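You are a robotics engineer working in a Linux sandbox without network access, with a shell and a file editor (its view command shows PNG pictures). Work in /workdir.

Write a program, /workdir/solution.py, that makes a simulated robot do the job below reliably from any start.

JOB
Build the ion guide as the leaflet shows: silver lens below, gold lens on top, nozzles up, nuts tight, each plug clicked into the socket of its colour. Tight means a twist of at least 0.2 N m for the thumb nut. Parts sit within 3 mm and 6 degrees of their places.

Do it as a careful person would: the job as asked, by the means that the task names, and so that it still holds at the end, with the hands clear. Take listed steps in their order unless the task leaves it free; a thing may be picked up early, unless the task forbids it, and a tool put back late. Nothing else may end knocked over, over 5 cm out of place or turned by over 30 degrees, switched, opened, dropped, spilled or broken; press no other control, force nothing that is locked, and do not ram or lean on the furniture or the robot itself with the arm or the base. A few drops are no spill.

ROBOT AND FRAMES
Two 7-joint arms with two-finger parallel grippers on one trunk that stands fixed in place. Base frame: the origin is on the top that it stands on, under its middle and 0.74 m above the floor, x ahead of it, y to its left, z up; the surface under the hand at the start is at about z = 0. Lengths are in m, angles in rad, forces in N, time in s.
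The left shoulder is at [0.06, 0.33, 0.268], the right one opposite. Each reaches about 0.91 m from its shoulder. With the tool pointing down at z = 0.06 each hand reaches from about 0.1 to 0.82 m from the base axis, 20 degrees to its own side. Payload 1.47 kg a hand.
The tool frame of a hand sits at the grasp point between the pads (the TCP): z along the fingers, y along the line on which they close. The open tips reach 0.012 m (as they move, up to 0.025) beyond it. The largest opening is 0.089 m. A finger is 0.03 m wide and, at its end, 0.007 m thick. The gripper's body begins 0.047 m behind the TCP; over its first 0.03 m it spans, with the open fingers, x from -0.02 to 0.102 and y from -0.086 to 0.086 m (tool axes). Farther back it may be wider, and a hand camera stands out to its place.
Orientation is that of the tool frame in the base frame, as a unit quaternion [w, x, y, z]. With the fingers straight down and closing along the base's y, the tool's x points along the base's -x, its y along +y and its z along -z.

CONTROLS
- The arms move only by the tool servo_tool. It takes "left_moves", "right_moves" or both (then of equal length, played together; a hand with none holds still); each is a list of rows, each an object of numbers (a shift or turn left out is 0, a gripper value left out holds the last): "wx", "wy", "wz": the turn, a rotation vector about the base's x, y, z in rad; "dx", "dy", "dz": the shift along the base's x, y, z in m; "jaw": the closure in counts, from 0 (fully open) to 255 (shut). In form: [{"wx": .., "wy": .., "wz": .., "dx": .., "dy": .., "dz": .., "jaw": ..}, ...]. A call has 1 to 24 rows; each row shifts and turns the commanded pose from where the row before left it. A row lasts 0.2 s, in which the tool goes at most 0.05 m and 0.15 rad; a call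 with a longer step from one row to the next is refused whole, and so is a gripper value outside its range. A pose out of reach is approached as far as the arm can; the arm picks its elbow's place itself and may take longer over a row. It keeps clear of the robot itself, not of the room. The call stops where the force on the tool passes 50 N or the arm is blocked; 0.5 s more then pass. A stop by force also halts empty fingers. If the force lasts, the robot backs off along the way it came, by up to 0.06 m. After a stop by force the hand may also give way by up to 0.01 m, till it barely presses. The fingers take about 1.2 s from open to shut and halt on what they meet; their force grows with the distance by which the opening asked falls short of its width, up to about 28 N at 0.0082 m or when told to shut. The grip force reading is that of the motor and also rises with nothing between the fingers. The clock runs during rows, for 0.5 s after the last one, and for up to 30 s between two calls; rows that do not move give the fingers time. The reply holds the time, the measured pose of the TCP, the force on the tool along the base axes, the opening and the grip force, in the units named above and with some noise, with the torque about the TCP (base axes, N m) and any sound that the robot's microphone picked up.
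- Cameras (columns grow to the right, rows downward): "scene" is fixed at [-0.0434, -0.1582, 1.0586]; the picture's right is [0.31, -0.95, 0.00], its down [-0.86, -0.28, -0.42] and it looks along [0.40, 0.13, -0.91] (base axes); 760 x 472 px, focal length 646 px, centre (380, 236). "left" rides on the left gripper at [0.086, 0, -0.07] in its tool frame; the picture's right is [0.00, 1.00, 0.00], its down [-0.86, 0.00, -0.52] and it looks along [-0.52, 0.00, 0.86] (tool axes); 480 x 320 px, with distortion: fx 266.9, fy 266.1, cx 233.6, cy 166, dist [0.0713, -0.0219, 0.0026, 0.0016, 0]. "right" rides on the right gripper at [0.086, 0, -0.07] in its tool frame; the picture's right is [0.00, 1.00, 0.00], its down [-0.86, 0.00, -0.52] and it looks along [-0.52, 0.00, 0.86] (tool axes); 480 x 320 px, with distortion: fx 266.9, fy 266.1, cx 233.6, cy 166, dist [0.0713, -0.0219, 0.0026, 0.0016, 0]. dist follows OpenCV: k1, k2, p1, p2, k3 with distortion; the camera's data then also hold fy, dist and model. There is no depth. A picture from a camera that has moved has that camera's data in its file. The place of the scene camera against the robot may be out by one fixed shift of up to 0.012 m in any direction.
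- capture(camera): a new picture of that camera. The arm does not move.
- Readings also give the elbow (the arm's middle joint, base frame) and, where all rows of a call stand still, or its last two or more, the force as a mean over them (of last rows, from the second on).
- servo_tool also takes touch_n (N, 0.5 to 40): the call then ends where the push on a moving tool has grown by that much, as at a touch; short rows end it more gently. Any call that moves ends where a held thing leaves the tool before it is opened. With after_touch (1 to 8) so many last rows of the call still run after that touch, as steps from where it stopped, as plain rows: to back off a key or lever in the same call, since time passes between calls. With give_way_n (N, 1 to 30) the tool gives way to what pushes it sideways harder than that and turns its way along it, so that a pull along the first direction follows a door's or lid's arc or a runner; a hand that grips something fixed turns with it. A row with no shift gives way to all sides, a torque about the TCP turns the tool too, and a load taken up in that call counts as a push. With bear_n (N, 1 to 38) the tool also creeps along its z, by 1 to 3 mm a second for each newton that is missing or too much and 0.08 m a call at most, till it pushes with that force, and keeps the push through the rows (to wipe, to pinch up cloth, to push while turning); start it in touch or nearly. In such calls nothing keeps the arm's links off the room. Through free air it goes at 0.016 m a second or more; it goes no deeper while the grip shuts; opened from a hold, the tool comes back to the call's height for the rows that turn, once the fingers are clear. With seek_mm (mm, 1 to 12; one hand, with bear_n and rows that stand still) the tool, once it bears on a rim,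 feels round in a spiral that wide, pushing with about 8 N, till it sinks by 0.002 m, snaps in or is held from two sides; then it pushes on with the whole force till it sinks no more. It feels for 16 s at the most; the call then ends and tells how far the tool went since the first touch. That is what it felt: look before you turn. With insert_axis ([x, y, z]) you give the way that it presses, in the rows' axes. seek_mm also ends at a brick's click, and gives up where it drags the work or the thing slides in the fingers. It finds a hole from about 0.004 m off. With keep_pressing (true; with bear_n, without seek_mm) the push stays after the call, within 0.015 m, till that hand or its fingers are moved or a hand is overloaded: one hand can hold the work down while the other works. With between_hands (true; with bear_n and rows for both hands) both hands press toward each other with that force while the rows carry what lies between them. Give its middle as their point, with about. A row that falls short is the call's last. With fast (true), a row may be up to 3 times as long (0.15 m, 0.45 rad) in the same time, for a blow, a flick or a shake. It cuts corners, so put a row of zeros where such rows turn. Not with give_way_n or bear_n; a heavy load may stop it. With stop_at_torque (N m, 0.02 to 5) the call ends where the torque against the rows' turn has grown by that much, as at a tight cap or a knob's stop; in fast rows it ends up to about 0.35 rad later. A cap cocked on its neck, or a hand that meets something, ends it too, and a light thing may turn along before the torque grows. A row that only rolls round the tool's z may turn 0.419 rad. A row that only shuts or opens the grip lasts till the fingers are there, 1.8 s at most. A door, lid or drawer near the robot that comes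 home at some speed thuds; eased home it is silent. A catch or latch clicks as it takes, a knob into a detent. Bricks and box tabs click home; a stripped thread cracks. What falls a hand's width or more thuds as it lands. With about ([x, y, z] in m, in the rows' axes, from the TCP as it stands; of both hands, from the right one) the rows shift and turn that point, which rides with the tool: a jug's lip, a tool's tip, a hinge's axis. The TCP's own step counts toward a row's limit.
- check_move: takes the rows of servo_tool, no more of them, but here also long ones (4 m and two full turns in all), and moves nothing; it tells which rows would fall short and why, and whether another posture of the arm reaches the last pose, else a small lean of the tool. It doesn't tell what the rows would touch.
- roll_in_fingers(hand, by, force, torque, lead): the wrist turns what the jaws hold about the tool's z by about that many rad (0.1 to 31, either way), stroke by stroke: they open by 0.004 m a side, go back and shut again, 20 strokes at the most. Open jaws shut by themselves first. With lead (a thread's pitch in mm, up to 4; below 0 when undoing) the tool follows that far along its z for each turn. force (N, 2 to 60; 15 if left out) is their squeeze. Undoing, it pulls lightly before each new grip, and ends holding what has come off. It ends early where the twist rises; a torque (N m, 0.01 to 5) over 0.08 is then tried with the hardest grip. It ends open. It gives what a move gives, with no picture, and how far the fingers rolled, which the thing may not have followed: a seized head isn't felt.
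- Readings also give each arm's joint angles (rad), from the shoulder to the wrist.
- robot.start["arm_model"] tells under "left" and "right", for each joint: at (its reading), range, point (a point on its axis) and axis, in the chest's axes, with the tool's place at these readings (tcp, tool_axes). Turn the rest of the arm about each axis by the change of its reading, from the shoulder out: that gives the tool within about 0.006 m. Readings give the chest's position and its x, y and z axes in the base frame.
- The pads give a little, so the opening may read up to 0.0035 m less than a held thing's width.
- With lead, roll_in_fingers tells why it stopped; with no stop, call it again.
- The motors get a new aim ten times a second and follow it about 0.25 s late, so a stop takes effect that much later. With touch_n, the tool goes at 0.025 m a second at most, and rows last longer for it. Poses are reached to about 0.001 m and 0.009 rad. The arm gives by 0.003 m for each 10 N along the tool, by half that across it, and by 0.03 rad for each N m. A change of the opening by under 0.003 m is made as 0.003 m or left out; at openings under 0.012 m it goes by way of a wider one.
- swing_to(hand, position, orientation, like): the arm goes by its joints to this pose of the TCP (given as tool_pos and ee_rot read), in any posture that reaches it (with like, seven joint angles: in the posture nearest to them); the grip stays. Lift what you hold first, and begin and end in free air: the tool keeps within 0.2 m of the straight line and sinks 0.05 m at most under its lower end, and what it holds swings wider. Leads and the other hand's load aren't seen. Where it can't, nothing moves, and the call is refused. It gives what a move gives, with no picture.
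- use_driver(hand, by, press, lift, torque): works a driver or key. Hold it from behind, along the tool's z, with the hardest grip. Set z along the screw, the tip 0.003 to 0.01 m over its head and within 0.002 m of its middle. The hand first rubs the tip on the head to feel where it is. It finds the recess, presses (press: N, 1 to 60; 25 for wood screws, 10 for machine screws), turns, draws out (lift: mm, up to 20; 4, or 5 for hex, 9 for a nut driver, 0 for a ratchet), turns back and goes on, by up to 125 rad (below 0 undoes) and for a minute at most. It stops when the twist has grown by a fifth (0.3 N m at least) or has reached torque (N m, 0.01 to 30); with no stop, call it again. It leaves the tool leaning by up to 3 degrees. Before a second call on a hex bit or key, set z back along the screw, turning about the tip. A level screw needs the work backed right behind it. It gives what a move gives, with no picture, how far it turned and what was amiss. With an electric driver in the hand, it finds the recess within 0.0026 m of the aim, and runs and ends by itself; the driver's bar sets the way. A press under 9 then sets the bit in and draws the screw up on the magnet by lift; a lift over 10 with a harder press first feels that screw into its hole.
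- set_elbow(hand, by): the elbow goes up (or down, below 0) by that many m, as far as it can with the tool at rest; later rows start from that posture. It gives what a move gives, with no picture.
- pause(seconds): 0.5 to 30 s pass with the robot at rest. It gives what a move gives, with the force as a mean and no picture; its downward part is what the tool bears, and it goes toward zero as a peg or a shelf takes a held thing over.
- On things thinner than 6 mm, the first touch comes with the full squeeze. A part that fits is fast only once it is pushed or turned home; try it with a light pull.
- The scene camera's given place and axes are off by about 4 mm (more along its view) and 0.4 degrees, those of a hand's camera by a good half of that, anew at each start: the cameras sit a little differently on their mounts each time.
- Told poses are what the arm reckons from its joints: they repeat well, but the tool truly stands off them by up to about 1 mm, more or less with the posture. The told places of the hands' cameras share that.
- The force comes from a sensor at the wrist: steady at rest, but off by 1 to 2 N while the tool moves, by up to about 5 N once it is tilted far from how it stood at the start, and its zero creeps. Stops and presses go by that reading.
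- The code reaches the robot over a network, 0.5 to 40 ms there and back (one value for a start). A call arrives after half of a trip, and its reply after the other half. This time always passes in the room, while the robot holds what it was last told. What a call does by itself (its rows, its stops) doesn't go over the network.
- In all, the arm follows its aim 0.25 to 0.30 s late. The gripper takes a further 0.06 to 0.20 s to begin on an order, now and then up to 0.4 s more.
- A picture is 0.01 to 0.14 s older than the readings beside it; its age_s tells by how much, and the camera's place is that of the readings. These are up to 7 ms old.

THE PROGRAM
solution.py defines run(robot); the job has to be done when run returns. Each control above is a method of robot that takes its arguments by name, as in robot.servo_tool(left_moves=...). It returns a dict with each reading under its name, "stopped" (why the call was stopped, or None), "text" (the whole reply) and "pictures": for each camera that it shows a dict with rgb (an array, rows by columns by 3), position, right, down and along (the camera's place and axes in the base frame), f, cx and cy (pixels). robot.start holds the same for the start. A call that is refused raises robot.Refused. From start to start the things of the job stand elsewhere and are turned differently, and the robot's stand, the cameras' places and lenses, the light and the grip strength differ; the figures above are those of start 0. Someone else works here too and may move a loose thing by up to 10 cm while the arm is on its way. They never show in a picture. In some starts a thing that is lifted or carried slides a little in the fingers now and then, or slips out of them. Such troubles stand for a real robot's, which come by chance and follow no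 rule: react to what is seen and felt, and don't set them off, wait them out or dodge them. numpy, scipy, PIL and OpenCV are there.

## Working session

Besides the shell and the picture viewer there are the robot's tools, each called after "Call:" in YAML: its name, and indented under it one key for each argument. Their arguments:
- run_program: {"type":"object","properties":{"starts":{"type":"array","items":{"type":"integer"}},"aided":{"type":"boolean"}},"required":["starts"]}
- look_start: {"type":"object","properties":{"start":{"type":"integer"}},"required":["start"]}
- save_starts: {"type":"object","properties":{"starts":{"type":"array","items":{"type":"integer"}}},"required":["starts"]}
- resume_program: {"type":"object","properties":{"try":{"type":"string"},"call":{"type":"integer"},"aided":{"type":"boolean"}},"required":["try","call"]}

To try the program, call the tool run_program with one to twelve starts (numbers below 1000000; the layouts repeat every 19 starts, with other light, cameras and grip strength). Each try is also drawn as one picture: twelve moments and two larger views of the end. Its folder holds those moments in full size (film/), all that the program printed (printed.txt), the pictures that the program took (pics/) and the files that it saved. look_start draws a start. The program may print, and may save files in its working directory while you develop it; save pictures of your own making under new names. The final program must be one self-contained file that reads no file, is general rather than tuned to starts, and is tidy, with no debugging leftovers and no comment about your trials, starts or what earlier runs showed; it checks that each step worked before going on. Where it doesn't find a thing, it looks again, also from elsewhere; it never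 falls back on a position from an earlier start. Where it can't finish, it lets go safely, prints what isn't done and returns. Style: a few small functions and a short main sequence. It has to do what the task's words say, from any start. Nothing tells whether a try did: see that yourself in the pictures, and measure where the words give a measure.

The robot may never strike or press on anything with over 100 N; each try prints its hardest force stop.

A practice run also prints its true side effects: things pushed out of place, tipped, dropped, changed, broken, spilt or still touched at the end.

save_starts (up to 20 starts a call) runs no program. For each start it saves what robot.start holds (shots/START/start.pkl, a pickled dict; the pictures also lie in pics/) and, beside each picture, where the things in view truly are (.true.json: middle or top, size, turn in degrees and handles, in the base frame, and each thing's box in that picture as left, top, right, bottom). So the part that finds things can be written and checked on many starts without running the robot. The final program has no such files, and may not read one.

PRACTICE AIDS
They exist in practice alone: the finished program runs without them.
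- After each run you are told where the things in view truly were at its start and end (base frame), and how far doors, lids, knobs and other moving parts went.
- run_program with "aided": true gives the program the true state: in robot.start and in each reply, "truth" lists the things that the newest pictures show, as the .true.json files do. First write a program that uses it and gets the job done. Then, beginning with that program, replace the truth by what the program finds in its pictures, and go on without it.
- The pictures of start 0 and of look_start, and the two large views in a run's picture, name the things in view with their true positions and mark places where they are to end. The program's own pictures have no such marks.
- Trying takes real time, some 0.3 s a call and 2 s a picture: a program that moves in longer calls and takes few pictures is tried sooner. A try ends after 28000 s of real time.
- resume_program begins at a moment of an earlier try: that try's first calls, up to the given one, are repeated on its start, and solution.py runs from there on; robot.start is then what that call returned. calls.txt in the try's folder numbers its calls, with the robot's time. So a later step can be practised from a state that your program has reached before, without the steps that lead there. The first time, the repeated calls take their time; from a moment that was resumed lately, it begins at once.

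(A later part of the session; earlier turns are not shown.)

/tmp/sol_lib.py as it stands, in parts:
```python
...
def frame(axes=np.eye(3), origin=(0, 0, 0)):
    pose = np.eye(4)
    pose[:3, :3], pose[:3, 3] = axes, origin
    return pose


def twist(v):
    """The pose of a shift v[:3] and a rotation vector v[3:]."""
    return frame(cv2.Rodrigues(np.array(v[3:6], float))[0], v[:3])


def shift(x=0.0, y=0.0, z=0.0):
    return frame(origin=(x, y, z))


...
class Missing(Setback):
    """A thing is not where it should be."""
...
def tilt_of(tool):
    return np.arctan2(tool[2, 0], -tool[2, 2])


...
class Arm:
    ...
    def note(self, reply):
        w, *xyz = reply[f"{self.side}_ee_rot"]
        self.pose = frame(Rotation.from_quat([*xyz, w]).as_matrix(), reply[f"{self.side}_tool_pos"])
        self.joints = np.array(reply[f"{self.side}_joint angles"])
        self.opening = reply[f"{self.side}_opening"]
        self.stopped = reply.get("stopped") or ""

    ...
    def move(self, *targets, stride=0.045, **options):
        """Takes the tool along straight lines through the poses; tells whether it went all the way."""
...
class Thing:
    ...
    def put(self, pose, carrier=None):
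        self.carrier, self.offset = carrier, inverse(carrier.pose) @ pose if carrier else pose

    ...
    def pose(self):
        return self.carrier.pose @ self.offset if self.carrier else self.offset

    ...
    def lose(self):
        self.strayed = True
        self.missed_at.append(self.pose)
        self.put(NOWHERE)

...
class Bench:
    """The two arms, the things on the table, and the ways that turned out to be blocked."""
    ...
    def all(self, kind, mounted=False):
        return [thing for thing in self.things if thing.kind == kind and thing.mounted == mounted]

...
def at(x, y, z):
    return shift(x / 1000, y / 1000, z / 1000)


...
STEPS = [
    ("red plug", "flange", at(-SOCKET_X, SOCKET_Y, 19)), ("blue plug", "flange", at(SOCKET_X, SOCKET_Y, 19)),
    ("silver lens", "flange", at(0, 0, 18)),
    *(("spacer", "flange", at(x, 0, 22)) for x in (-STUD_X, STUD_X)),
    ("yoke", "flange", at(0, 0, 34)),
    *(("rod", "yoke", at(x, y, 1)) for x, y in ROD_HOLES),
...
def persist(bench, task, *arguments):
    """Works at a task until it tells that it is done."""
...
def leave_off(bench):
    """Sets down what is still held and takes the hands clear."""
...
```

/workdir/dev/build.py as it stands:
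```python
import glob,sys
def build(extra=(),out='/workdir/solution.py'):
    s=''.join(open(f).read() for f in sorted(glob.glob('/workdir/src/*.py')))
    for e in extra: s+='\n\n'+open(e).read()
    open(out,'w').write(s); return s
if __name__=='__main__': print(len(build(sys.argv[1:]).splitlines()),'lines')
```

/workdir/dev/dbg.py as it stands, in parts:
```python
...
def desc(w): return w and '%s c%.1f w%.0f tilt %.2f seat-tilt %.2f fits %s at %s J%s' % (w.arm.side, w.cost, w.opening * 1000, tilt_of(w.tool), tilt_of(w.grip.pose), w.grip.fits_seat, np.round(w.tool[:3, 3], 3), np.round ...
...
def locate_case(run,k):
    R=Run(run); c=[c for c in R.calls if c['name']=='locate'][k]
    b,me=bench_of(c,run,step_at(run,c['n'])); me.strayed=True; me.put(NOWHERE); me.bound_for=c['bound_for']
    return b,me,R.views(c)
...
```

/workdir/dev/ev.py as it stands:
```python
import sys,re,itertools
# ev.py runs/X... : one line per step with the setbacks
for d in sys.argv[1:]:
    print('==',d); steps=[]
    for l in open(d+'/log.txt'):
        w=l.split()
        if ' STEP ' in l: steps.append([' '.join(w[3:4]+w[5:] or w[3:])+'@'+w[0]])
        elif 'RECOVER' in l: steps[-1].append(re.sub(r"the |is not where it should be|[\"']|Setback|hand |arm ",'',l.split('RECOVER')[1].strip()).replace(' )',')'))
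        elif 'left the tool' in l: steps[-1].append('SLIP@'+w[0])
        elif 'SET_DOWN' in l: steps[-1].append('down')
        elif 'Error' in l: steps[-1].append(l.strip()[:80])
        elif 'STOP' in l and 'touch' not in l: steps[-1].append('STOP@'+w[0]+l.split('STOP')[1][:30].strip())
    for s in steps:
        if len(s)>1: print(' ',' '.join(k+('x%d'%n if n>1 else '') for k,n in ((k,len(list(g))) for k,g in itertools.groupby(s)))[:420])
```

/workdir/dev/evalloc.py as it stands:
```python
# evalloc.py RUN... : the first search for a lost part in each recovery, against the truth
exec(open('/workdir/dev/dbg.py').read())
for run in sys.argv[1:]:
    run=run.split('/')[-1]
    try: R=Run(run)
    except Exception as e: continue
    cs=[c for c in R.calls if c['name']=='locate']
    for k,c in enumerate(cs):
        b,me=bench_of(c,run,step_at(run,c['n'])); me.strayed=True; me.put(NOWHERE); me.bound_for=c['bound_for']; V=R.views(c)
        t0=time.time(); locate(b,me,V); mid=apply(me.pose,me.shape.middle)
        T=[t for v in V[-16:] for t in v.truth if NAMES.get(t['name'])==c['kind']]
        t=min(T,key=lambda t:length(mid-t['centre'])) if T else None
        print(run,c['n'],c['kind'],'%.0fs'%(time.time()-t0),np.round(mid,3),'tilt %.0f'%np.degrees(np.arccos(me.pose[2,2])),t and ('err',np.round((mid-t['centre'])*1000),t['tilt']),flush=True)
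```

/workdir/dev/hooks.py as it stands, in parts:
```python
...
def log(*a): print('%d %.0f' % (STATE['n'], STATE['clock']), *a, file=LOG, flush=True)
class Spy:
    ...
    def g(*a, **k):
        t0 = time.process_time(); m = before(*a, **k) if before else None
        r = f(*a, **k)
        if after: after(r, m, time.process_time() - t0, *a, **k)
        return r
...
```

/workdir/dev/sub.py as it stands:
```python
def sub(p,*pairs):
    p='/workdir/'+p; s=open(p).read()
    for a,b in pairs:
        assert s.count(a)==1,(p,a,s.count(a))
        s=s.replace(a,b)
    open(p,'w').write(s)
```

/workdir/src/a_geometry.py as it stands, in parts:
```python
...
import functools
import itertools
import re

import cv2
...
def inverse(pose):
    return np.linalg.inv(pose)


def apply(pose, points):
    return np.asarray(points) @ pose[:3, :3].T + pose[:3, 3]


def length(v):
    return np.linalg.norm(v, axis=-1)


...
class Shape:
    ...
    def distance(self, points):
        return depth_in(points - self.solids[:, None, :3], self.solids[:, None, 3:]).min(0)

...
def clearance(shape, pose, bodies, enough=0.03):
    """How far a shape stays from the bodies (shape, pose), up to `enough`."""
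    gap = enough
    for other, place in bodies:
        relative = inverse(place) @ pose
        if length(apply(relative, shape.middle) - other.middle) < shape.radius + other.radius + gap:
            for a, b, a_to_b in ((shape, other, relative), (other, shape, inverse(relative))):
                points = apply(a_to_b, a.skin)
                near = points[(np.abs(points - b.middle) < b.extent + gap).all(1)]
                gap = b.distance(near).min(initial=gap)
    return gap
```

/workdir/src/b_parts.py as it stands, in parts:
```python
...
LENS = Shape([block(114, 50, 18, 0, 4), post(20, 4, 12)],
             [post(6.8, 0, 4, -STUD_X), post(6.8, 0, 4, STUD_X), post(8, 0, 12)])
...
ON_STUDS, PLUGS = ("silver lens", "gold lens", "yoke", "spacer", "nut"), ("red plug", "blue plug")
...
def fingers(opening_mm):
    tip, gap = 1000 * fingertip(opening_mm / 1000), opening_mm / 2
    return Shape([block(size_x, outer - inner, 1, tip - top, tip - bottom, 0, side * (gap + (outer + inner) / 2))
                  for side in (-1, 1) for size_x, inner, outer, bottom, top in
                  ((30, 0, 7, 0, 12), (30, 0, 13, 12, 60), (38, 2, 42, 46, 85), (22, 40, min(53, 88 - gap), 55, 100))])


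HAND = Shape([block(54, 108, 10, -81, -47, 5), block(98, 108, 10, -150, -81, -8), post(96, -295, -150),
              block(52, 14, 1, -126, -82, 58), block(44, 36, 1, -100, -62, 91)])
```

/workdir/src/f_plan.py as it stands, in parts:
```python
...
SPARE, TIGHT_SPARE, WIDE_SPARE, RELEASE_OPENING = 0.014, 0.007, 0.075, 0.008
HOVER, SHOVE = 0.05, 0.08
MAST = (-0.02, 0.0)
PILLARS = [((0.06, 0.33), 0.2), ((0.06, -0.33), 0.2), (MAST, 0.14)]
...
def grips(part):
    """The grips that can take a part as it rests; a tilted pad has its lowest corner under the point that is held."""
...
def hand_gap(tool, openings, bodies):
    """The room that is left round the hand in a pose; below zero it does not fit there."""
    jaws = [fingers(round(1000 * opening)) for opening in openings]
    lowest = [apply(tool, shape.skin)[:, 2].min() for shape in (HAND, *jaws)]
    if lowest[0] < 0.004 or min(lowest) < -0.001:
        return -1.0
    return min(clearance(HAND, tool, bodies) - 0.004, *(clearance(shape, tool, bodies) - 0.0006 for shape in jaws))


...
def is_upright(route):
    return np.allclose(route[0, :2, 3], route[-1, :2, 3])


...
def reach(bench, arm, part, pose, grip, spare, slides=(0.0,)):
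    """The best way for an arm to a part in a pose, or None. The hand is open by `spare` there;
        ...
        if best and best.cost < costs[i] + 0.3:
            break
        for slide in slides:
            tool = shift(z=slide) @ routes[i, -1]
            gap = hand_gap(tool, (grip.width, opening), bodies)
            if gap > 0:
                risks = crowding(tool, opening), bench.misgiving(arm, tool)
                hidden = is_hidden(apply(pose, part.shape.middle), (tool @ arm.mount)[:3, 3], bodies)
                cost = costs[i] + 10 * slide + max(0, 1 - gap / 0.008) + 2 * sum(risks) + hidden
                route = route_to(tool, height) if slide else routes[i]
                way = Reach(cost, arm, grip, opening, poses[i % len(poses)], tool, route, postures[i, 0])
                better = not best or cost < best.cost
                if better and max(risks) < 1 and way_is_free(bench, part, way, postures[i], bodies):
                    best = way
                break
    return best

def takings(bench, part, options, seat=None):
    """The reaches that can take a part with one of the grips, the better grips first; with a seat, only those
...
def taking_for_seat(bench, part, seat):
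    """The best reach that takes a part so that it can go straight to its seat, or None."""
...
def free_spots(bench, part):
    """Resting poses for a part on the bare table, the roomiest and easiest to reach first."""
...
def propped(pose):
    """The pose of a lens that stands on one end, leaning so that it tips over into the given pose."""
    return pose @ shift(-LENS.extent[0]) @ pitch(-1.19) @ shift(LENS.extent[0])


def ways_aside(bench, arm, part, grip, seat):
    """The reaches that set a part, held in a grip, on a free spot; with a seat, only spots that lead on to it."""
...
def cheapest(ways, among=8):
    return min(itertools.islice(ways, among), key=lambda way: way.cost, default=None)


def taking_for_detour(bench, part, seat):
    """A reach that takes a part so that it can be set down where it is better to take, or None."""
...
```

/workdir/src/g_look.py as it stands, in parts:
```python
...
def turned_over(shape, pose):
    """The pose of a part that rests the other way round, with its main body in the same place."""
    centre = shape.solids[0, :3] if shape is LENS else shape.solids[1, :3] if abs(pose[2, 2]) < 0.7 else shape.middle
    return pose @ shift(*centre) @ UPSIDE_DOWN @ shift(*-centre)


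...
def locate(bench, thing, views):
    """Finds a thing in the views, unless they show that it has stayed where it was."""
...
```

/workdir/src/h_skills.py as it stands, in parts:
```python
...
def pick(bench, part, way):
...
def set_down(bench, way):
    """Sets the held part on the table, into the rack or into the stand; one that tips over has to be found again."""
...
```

```bash
cd /workdir && kill -- -$(cat /tmp/bash_jobs.1000/3d24b216f66e/pid); cp /tmp/p1.txt /tmp/p1_before.txt; cp /tmp/p2.txt /tmp/p2_before.txt; export OMP_NUM_THREADS=1 OPENBLAS_NUM_THREADS=1; (python dev/evalloc.py runs/029_start{120,132,114,117} runs/028_start{113,109,96} > /tmp/loc.txt 2>&1 &) ; python -m cProfile -o /tmp/prof dev/evalplan.py 11 | cut -c1-900; python -c "
import pstats; pstats.Stats('/tmp/prof').sort_stats('cumtime').print_stats(28)" | tail -32 | cut -c1-150; cat /tmp/p2_before.txt | grep "^11 "; cat /tmp/loc.txt
```

```text
11 206s red:via(r-0.0 c1.9 g1.0 to [ 0.37 -0.02] z0.0)l1.0 c2.2+1.3 g0.0 s0 | blu:r1.0 c3.1+1.2 g0.0 s0 | sil:l-0.0 c4.5+3.2 g0.0 s72 | spa:l0.6 c4.2+3.0 g0.3 s80 | spa:r0.8 c4.1+3.0 g0.0 s40 | yok:via(l-0.6 c2.8 g1.6 to [0.42 0.  ] z1.0)r-0.0 c3.8+2.9 g0.0 s48 | rod:NOT IN TRUTH | rod:NOT IN TRUTH | rod:NOT IN TRUTH | rod:NOT IN TRUTH | yok:via(r-0.3 c2.5 g1.3 to [ 0.38 -0.08] z1.0)l-0.0 c1.7+0.7 g0.0 s0 | spa:l0.8 c3.7+2.8 g0.0 s0 | spa:r0.8 c4.0+2.8 g0.0 s0 | gol:l-0.0 c2.1+0.8 g0.0 s0 | nut:l-0.3 c4.8+1.7 g0.5 s0 | nut:r-0.3 c3.0+1.8 g0.5 s0

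   ncalls  tottime  percall  cumtime  percall filename:lineno(function)
    412/1    0.006    0.000  207.165  207.165 {built-in method builtins.exec}
        1    0.000    0.000  207.165  207.165 dev/evalplan.py:1(<module>)
       16    0.002    0.000  206.369   12.898 dev/evalplan.py:14(plan_step)
      562    0.608    0.001  205.989    0.367 /tmp/sol_lib.py:960(reach)
      245    0.008    0.000  204.989    0.837 /tmp/sol_lib.py:992(takings)
       46    0.001    0.000  196.654    4.275 /tmp/sol_lib.py:1010(taking_for_seat)
  358/171    0.006    0.000  167.890    0.982 /tmp/sol_lib.py:776(recall)
   126488   28.480    0.000  163.479    0.001 /tmp/sol_lib.py:153(clearance)
     2272    0.007    0.000  161.028    0.071 /tmp/sol_lib.py:1003(way_to_seat)
    37148    0.800    0.000  156.097    0.004 /tmp/sol_lib.py:896(hand_gap)
   106454    0.176    0.000  106.519    0.001 /tmp/sol_lib.py:902(<genexpr>)
92855/80122    0.112    0.000   52.694    0.001 {built-in method builtins.min}
   725996   10.130    0.000   49.050    0.000 /tmp/sol_lib.py:137(distance)
  555/325    0.003    0.000   45.071    0.139 /tmp/sol_lib.py:1052(cheapest)
      826    0.004    0.000   43.645    0.053 /tmp/sol_lib.py:999(<genexpr>)
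   755060   36.714    0.000   36.714    0.000 /tmp/sol_lib.py:113(depth_in)
  1943686    2.138    0.000   34.188    0.000 /tmp/sol_lib.py:40(inverse)
      562    0.031    0.000   28.574    0.051 /tmp/sol_lib.py:618(follow)
     2812    5.079    0.002   28.452    0.010 /tmp/sol_lib.py:590(solve)
  2418806   22.832    0.000   23.317    0.000 /tmp/sol_lib.py:44(apply)
  4051414   22.033    0.000   22.033    0.000 {method 'reduce' of 'numpy.ufunc' objects}
   719968    0.695    0.000   15.607    0.000 {method 'all' of 'numpy.ndarray' objects}
  1585392    2.044    0.000   15.369    0.000 /tmp/sol_lib.py:48(length)
    24759    8.961    0.000   14.391    0.001 /tmp/sol_lib.py:578(forward)
      533    0.026    0.000   11.671    0.022 /tmp/sol_lib.py:949(way_is_free)


11 152s red:via(r-0.0 c1.9 g1.0 to [ 0.37 -0.02] z0.0)l1.0 c2.2+1.3 g0.0 s0 | blu:r1.0 c3.1+1.2 g0.0 s0 | sil:l-0.0 c4.5+3.2 g0.0 s72 | spa:l0.6 c4.2+3.0 g0.3 s80 | spa:r0.8 c4.1+3.0 g0.0 s40 | yok:via(l-0.6 c2.8 g1.6 to [0.42 0.  ] z1.0)r-0.0 c3.8+2.9 g0.0 s48 | rod:NOT IN TRUTH | rod:NOT IN TRUTH | rod:NOT IN TRUTH | rod:NOT IN TRUTH | yok:via(r-0.3 c2.5 g1.3 to [ 0.38 -0.08] z1.0)l-0.0 c1.7+0.7 g0.0 s0 | spa:l0.8 c3.7+2.8 g0.0 s0 | spa:r0.8 c4.0+2.8 g0.0 s0 | gol:l-0.0 c2.1+0.8 g0.0 s0 | nut:l-0.3 c4.8+1.7 g0.5 s0 | nut:r-0.3 c3.0+1.8 g0.5 s0
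029_start120 242 silver lens 17s [0.225 0.283 0.006] tilt 180 ('err', array([-0.,  1.,  0.]), 180)
029_start120 303 silver lens 14s [0.225 0.282 0.006] tilt 180 ('err', array([0., 0., 0.]), 180)
029_start120 364 silver lens 14s [0.225 0.282 0.006] tilt 180 ('err', array([-0.,  0.,  0.]), 180)
029_start120 428 silver lens 15s [0.219 0.217 0.006] tilt 180 ('err', array([0., 1., 0.]), 180)
029_start120 511 silver lens 25s [0.258 0.082 0.024] tilt 178 ('err', array([0., 0., 0.]), 180)
029_start132 167 red plug 13s [ 0.132 -0.35   0.007] tilt 90 ('err', array([-0.,  1., -0.]), 90)
029_start132 224 red plug 13s [ 0.132 -0.351  0.007] tilt 90 ('err', array([ 0.,  0., -0.]), 90)
029_start132 281 red plug 12s [ 0.132 -0.35   0.007] tilt 90 ('err', array([ 0.,  1., -0.]), 90)
029_start114 350 yoke 4s [0.18  0.042 0.005] tilt 0 ('err', array([ 0., -0., -0.]), 0)
029_start114 624 spacer 10s [0.181 0.088 0.006] tilt 0 ('err', array([-0.,  0., -0.]), 0)
029_start117 516 yoke 3s [ 0.201 -0.121  0.005] tilt 0 ('err', array([1., 0., 0.]), 0)
028_start113 253 spacer 14s [ 0.356 -0.082  0.023] tilt 0 ('err', array([-1., -0., -1.]), 0)
028_start113 303 spacer 13s [ 0.357 -0.083  0.023] tilt 0 ('err', array([ 0., -1., -1.]), 0)
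028_start109 274 spacer 12s [0.131 0.454 0.008] tilt 90 ('err', array([-1., -0.,  0.]), 90)
028_start109 546 rod 11s [0.379 0.354 0.003] tilt 86 ('err', array([-24., 262., -27.]), 120)
```

```bash
cd /workdir && cat > /tmp/e.py <<'E'
exec(open('/workdir/dev/sub.py').read())
sub('src/a_geometry.py',
('''    gap = enough
    for other, place in bodies:
        relative = inverse(place) @ pose
        if length(apply(relative, shape.middle) - other.middle) < shape.radius + other.radius + gap:
            for a, b, a_to_b in ((shape, other, relative), (other, shape, inverse(relative))):
                points = apply(a_to_b, a.skin)
                near = points[(np.abs(points - b.middle) < b.extent + gap).all(1)]
                gap = b.distance(near).min(initial=gap)
    return gap
''','''    gap, middle = enough, apply(pose, shape.middle)
    for other, place in bodies:
        if math.dist(middle, apply(place, other.middle)) < shape.radius + other.radius + gap:
            relative = inverse(place) @ pose
            for a, b, a_to_b in ((shape, other, relative), (other, shape, inverse(relative))):
                points = apply(a_to_b, a.skin)
                near = points[(np.abs(points - b.middle) < b.extent + gap).all(1)]
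                gap = min(gap, b.distance(near).min()) if len(near) else gap
    return gap
'''),('''import itertools
''','''import itertools
import math
'''))
sub('src/f_plan.py',
('''    """The room that is left round the hand in a pose; below zero it does not fit there."""
    jaws = [fingers(round(1000 * opening)) for opening in openings]
    lowest = [apply(tool, shape.skin)[:, 2].min() for shape in (HAND, *jaws)]
    if lowest[0] < 0.004 or min(lowest) < -0.001:
        return -1.0
    return min(clearance(HAND, tool, bodies) - 0.004, *(clearance(shape, tool, bodies) - 0.0006 for shape in jaws))
''','''    """The room that is left round the hand in a pose, up to what is ample; below zero it does not fit there."""
    jaws, gap = [fingers(round(1000 * opening)) for opening in openings], AMPLE_ROOM
    lowest = [apply(tool, shape.skin)[:, 2].min() for shape in (HAND, *jaws)]
    if lowest[0] < 0.004 or min(lowest) < -0.001:
        return -1.0
    for shape, margin in zip((HAND, *jaws), (0.004, 0.0006, 0.0006)):
        if gap > 0:
            gap = clearance(shape, tool, bodies, gap + margin) - margin
    return gap
'''),
('''HOVER, SHOVE = 0.05, 0.08
''','''HOVER, SHOVE, AMPLE_ROOM = 0.05, 0.08, 0.008
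'''),
('''max(0, 1 - gap / 0.008)''','''1 - gap / AMPLE_ROOM'''))
E
python /tmp/e.py; export OMP_NUM_THREADS=1 OPENBLAS_NUM_THREADS=1
cat > /tmp/t.py <<'E'
exec(open('/workdir/dev/dbg.py').read())
b,me,V=locate_case('029_start120',0); locate(b,me,V); seat=b.flange.pose@at(0,0,18)
for k in range(4):
    b.plans={}; t0=time.time()
    w=taking_for_seat(b,me,seat)
    if w: print('direct',desc(w)); break
    w=taking_for_detour(b,me,seat); print('take',desc(w),'%.0fs'%(time.time()-t0), w and np.round(w.grip.pose[:3,3],3))
    if not w: break
    l=cheapest(ways_aside(b,w.arm,me,w.grip,seat)) or cheapest(ways_aside(b,w.arm,me,w.grip,None)); print(' leave',desc(l),np.round(l.pose[:3,2:],2).T,l.route[0][2,3],'%.0fs'%(time.time()-t0))
    if 0.1<abs(l.pose[2,2])<.9: break
    me.put(l.pose); me.detours+=1
E
(python dev/evalplan.py 11 | cut -c1-600 > /tmp/p11.txt &) ; python /tmp/t.py; sleep 20; cat /tmp/p11.txt; tail -4 /tmp/loc.txt
```

```text
take left c5.0 w64 tilt 0.97 seat-tilt -2.17 fits False at [0.228 0.321 0.029] J[ 0.3 -1.  -1.   2.6  0.1  1.7 -1.9] 6s [-0.038  0.    -0.017]
 leave left c6.9 w58 tilt -0.98 seat-tilt -2.17 fits False at [0.397 0.035 0.082] J[ 0.2 -0.   0.   2.   0.9  1.6  1.1] [[-0.46 -0.8   0.37]
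 [ 0.38  0.01  0.05]] 0.3369845199711682 10s
028_start109 596 rod 13s [0.378 0.353 0.006] tilt 85 ('err', array([-25., 261., -24.]), 120)
028_start109 655 rod 9s [0.373 0.321 0.004] tilt 93 ('err', array([-30., 229., -26.]), 120)
028_start96 528 yoke 4s [0.199 0.149 0.005] tilt 0 ('err', array([0., 1., 0.]), 0)
028_start96 680 gold lens 16s [0.486 0.183 0.006] tilt 0 ('err', array([-0., -0.,  0.]), 0)
```

```bash
cd /workdir && cat /tmp/p11.txt && cat > dev/x_drop.py <<'E'
# ---- dev: lets parts fall on purpose, to exercise the recovery
import zlib
DROP = {'mode': None}
def let_fall(arm, toward=None):
    part = arm.load; tilt = RNG.uniform(-.25, .25, 2) * (arm.aim[2, 3] > .2)
    arm.move(frame(twist([0, 0, 0, *tilt, 0])[:3, :3] @ arm.aim[:3, :3], arm.aim[:3, 3]))
    d = np.zeros(2) if toward is None else RNG.uniform(.005, .025) * toward
    log('DROP', part.kind, DROP['mode'], np.round(arm.aim[:3, 3], 3), np.round(d, 3)); DROP['mode'] = None
    row = dict(dx=float(d[0]), dy=float(d[1]))
    arm.note(arm.robot.servo_tool(**{arm.side + '_moves': [dict(row, jaw=0), row, row]})); arm.aim = arm.pose
    arm.load = None; part.lose(); raise Missing(part)
_back_out = back_out
def back_out(arm):
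    if arm.load and DROP['mode'] == 'lift' and is_upright(arm.way.route):
        arm.move(shift(z=RNG.uniform(.12, .25)) @ arm.aim); let_fall(arm)
    _back_out(arm)
_come_over = come_over
def come_over(bench, way):
    arm = way.arm
    if arm.load and DROP['mode'] in ('swing', 'lift'):
        d = (way.route[0] - arm.aim)[:3, 3]
        arm.move(shift(*d * RNG.uniform(.1, .8)) @ arm.aim); let_fall(arm, d[:2] / length(d[:2]))
    _come_over(bench, way)
    if arm.load and DROP['mode'] == 'over':
        arm.move(shift(*RNG.uniform(-.03, .03, 2), -.04) @ arm.aim); let_fall(arm)
def overturn(bench, kind):
    part = bench.all(kind)[0]
    if part.strayed: return True
    options = [g for g in grips(part) if abs(tilt_of(part.pose @ g.pose) - .97) < .02 and abs(g.pose[0, 3]) > .03]
    for take in takings(bench, part, options):
        for spot in free_spots(bench, part):
            if spot[2, 2] > 0 and (leave := reach(bench, take.arm, part, turned_over(LENS, propped(spot)), take.grip, RELEASE_OPENING)):
                log('OVERTURN'); pick(bench, part, take); set_down(bench, leave)
    return True
def real_run(robot):
    global RNG
    RNG = np.random.default_rng(zlib.crc32(np.asarray(robot.start['pictures']['left']['rgb']).tobytes()))
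    bench = Bench(robot)
    for arm in bench.arms: arm.move(shift(z=0.34 - arm.aim[2, 3]) @ arm.aim)
    try:
        persist(bench, get_to_know)
        for step in STEPS:
            DROP['mode'] = None
            if step[0] == 'silver lens' and RNG.random() < .4:
                persist(bench, overturn, step[0]); STATE['step'] -= 1
            elif RNG.random() < .38: DROP['mode'] = RNG.choice(['lift', 'swing', 'over'], p=[.45, .4, .15])
            try: persist(bench, install, *step)
            except Failure as failure:
                log('FAILURE', step[0], failure); print('FAILURE', step[0], failure)
                if step[0] not in ('rod', 'nut', *PLUGS): raise
                leave_off(bench); part = max(bench.all(step[0]), key=lambda p: p.lost + p.strayed)
                if part.lost: bench.things.remove(part)
                else: part.mounted = True
    except Failure as failure: print('gave up')
    leave_off(bench)
E
python dev/build.py dev/hooks.py dev/x_drop.py && python -c "import solution" && cp -r src old/src_031 && sed -i "s/elif 'SET_DOWN' in l/elif ' DROP ' in l: steps[-1].append('DROP-'+l.split('[')[0].split()[-1]+'@'+w[0])\n        elif 'OVERTURN' in l or 'FAILURE' in l or 'SHOVE' in l: steps[-1].append(w[2]+'@'+w[0])\n        elif 'SET_DOWN' in l/" dev/ev.py && python dev/ev.py runs/029_start120
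```

```text
11 78s red:via(r-0.0 c1.9 g1.0 to [ 0.37 -0.02] z0.0)l1.0 c2.2+1.3 g0.0 s0 | blu:r1.0 c3.1+1.2 g0.0 s0 | sil:l-0.0 c4.5+3.2 g0.0 s72 | spa:l0.6 c4.2+3.0 g0.3 s80 | spa:r0.8 c4.1+3.0 g0.0 s40 | yok:via(l-0.6 c2.8 g1.6 to [0.42 0.  ] z1.0)r-0.0 c3.8+2.9 g0.0 s48 | rod:NOT IN TRUTH | rod:NOT IN TRUTH | rod:NOT IN TRUTH | rod:NOT IN TRUTH | yok:via(r-0.3 c2.5 g1.3 to [ 0.38 -0.08] z1.0)l-0.0 c1.7+0.7 g0.0 s0 | spa:l0.8 c3.7+2.8 g0.0 s0 | spa:r0.8 c4.0+2.8 g0.0 s0 | gol:l-0.0 c2.1+0.8 g0.0 s0 | nut:l-0.3 c4.8+1.7 g0.5 s0 | nut:r-0.3 c3.0+1.8 g0.5 s0
1805 lines
== runs/029_start120
  0 red plug@105 down
  2 silver lens@176 Blocked(left found no way) SLIP@191 Missing(silver lens) SLIP@251 Missing(silver lens) SHOVE@303 Missing(silver lens) Blocked(right cant get down there) SHOVE@367 Missing(silver lens) Blocked(right cant get down there) Missing(silver lens) Blocked(no silver lens can be reached)
```

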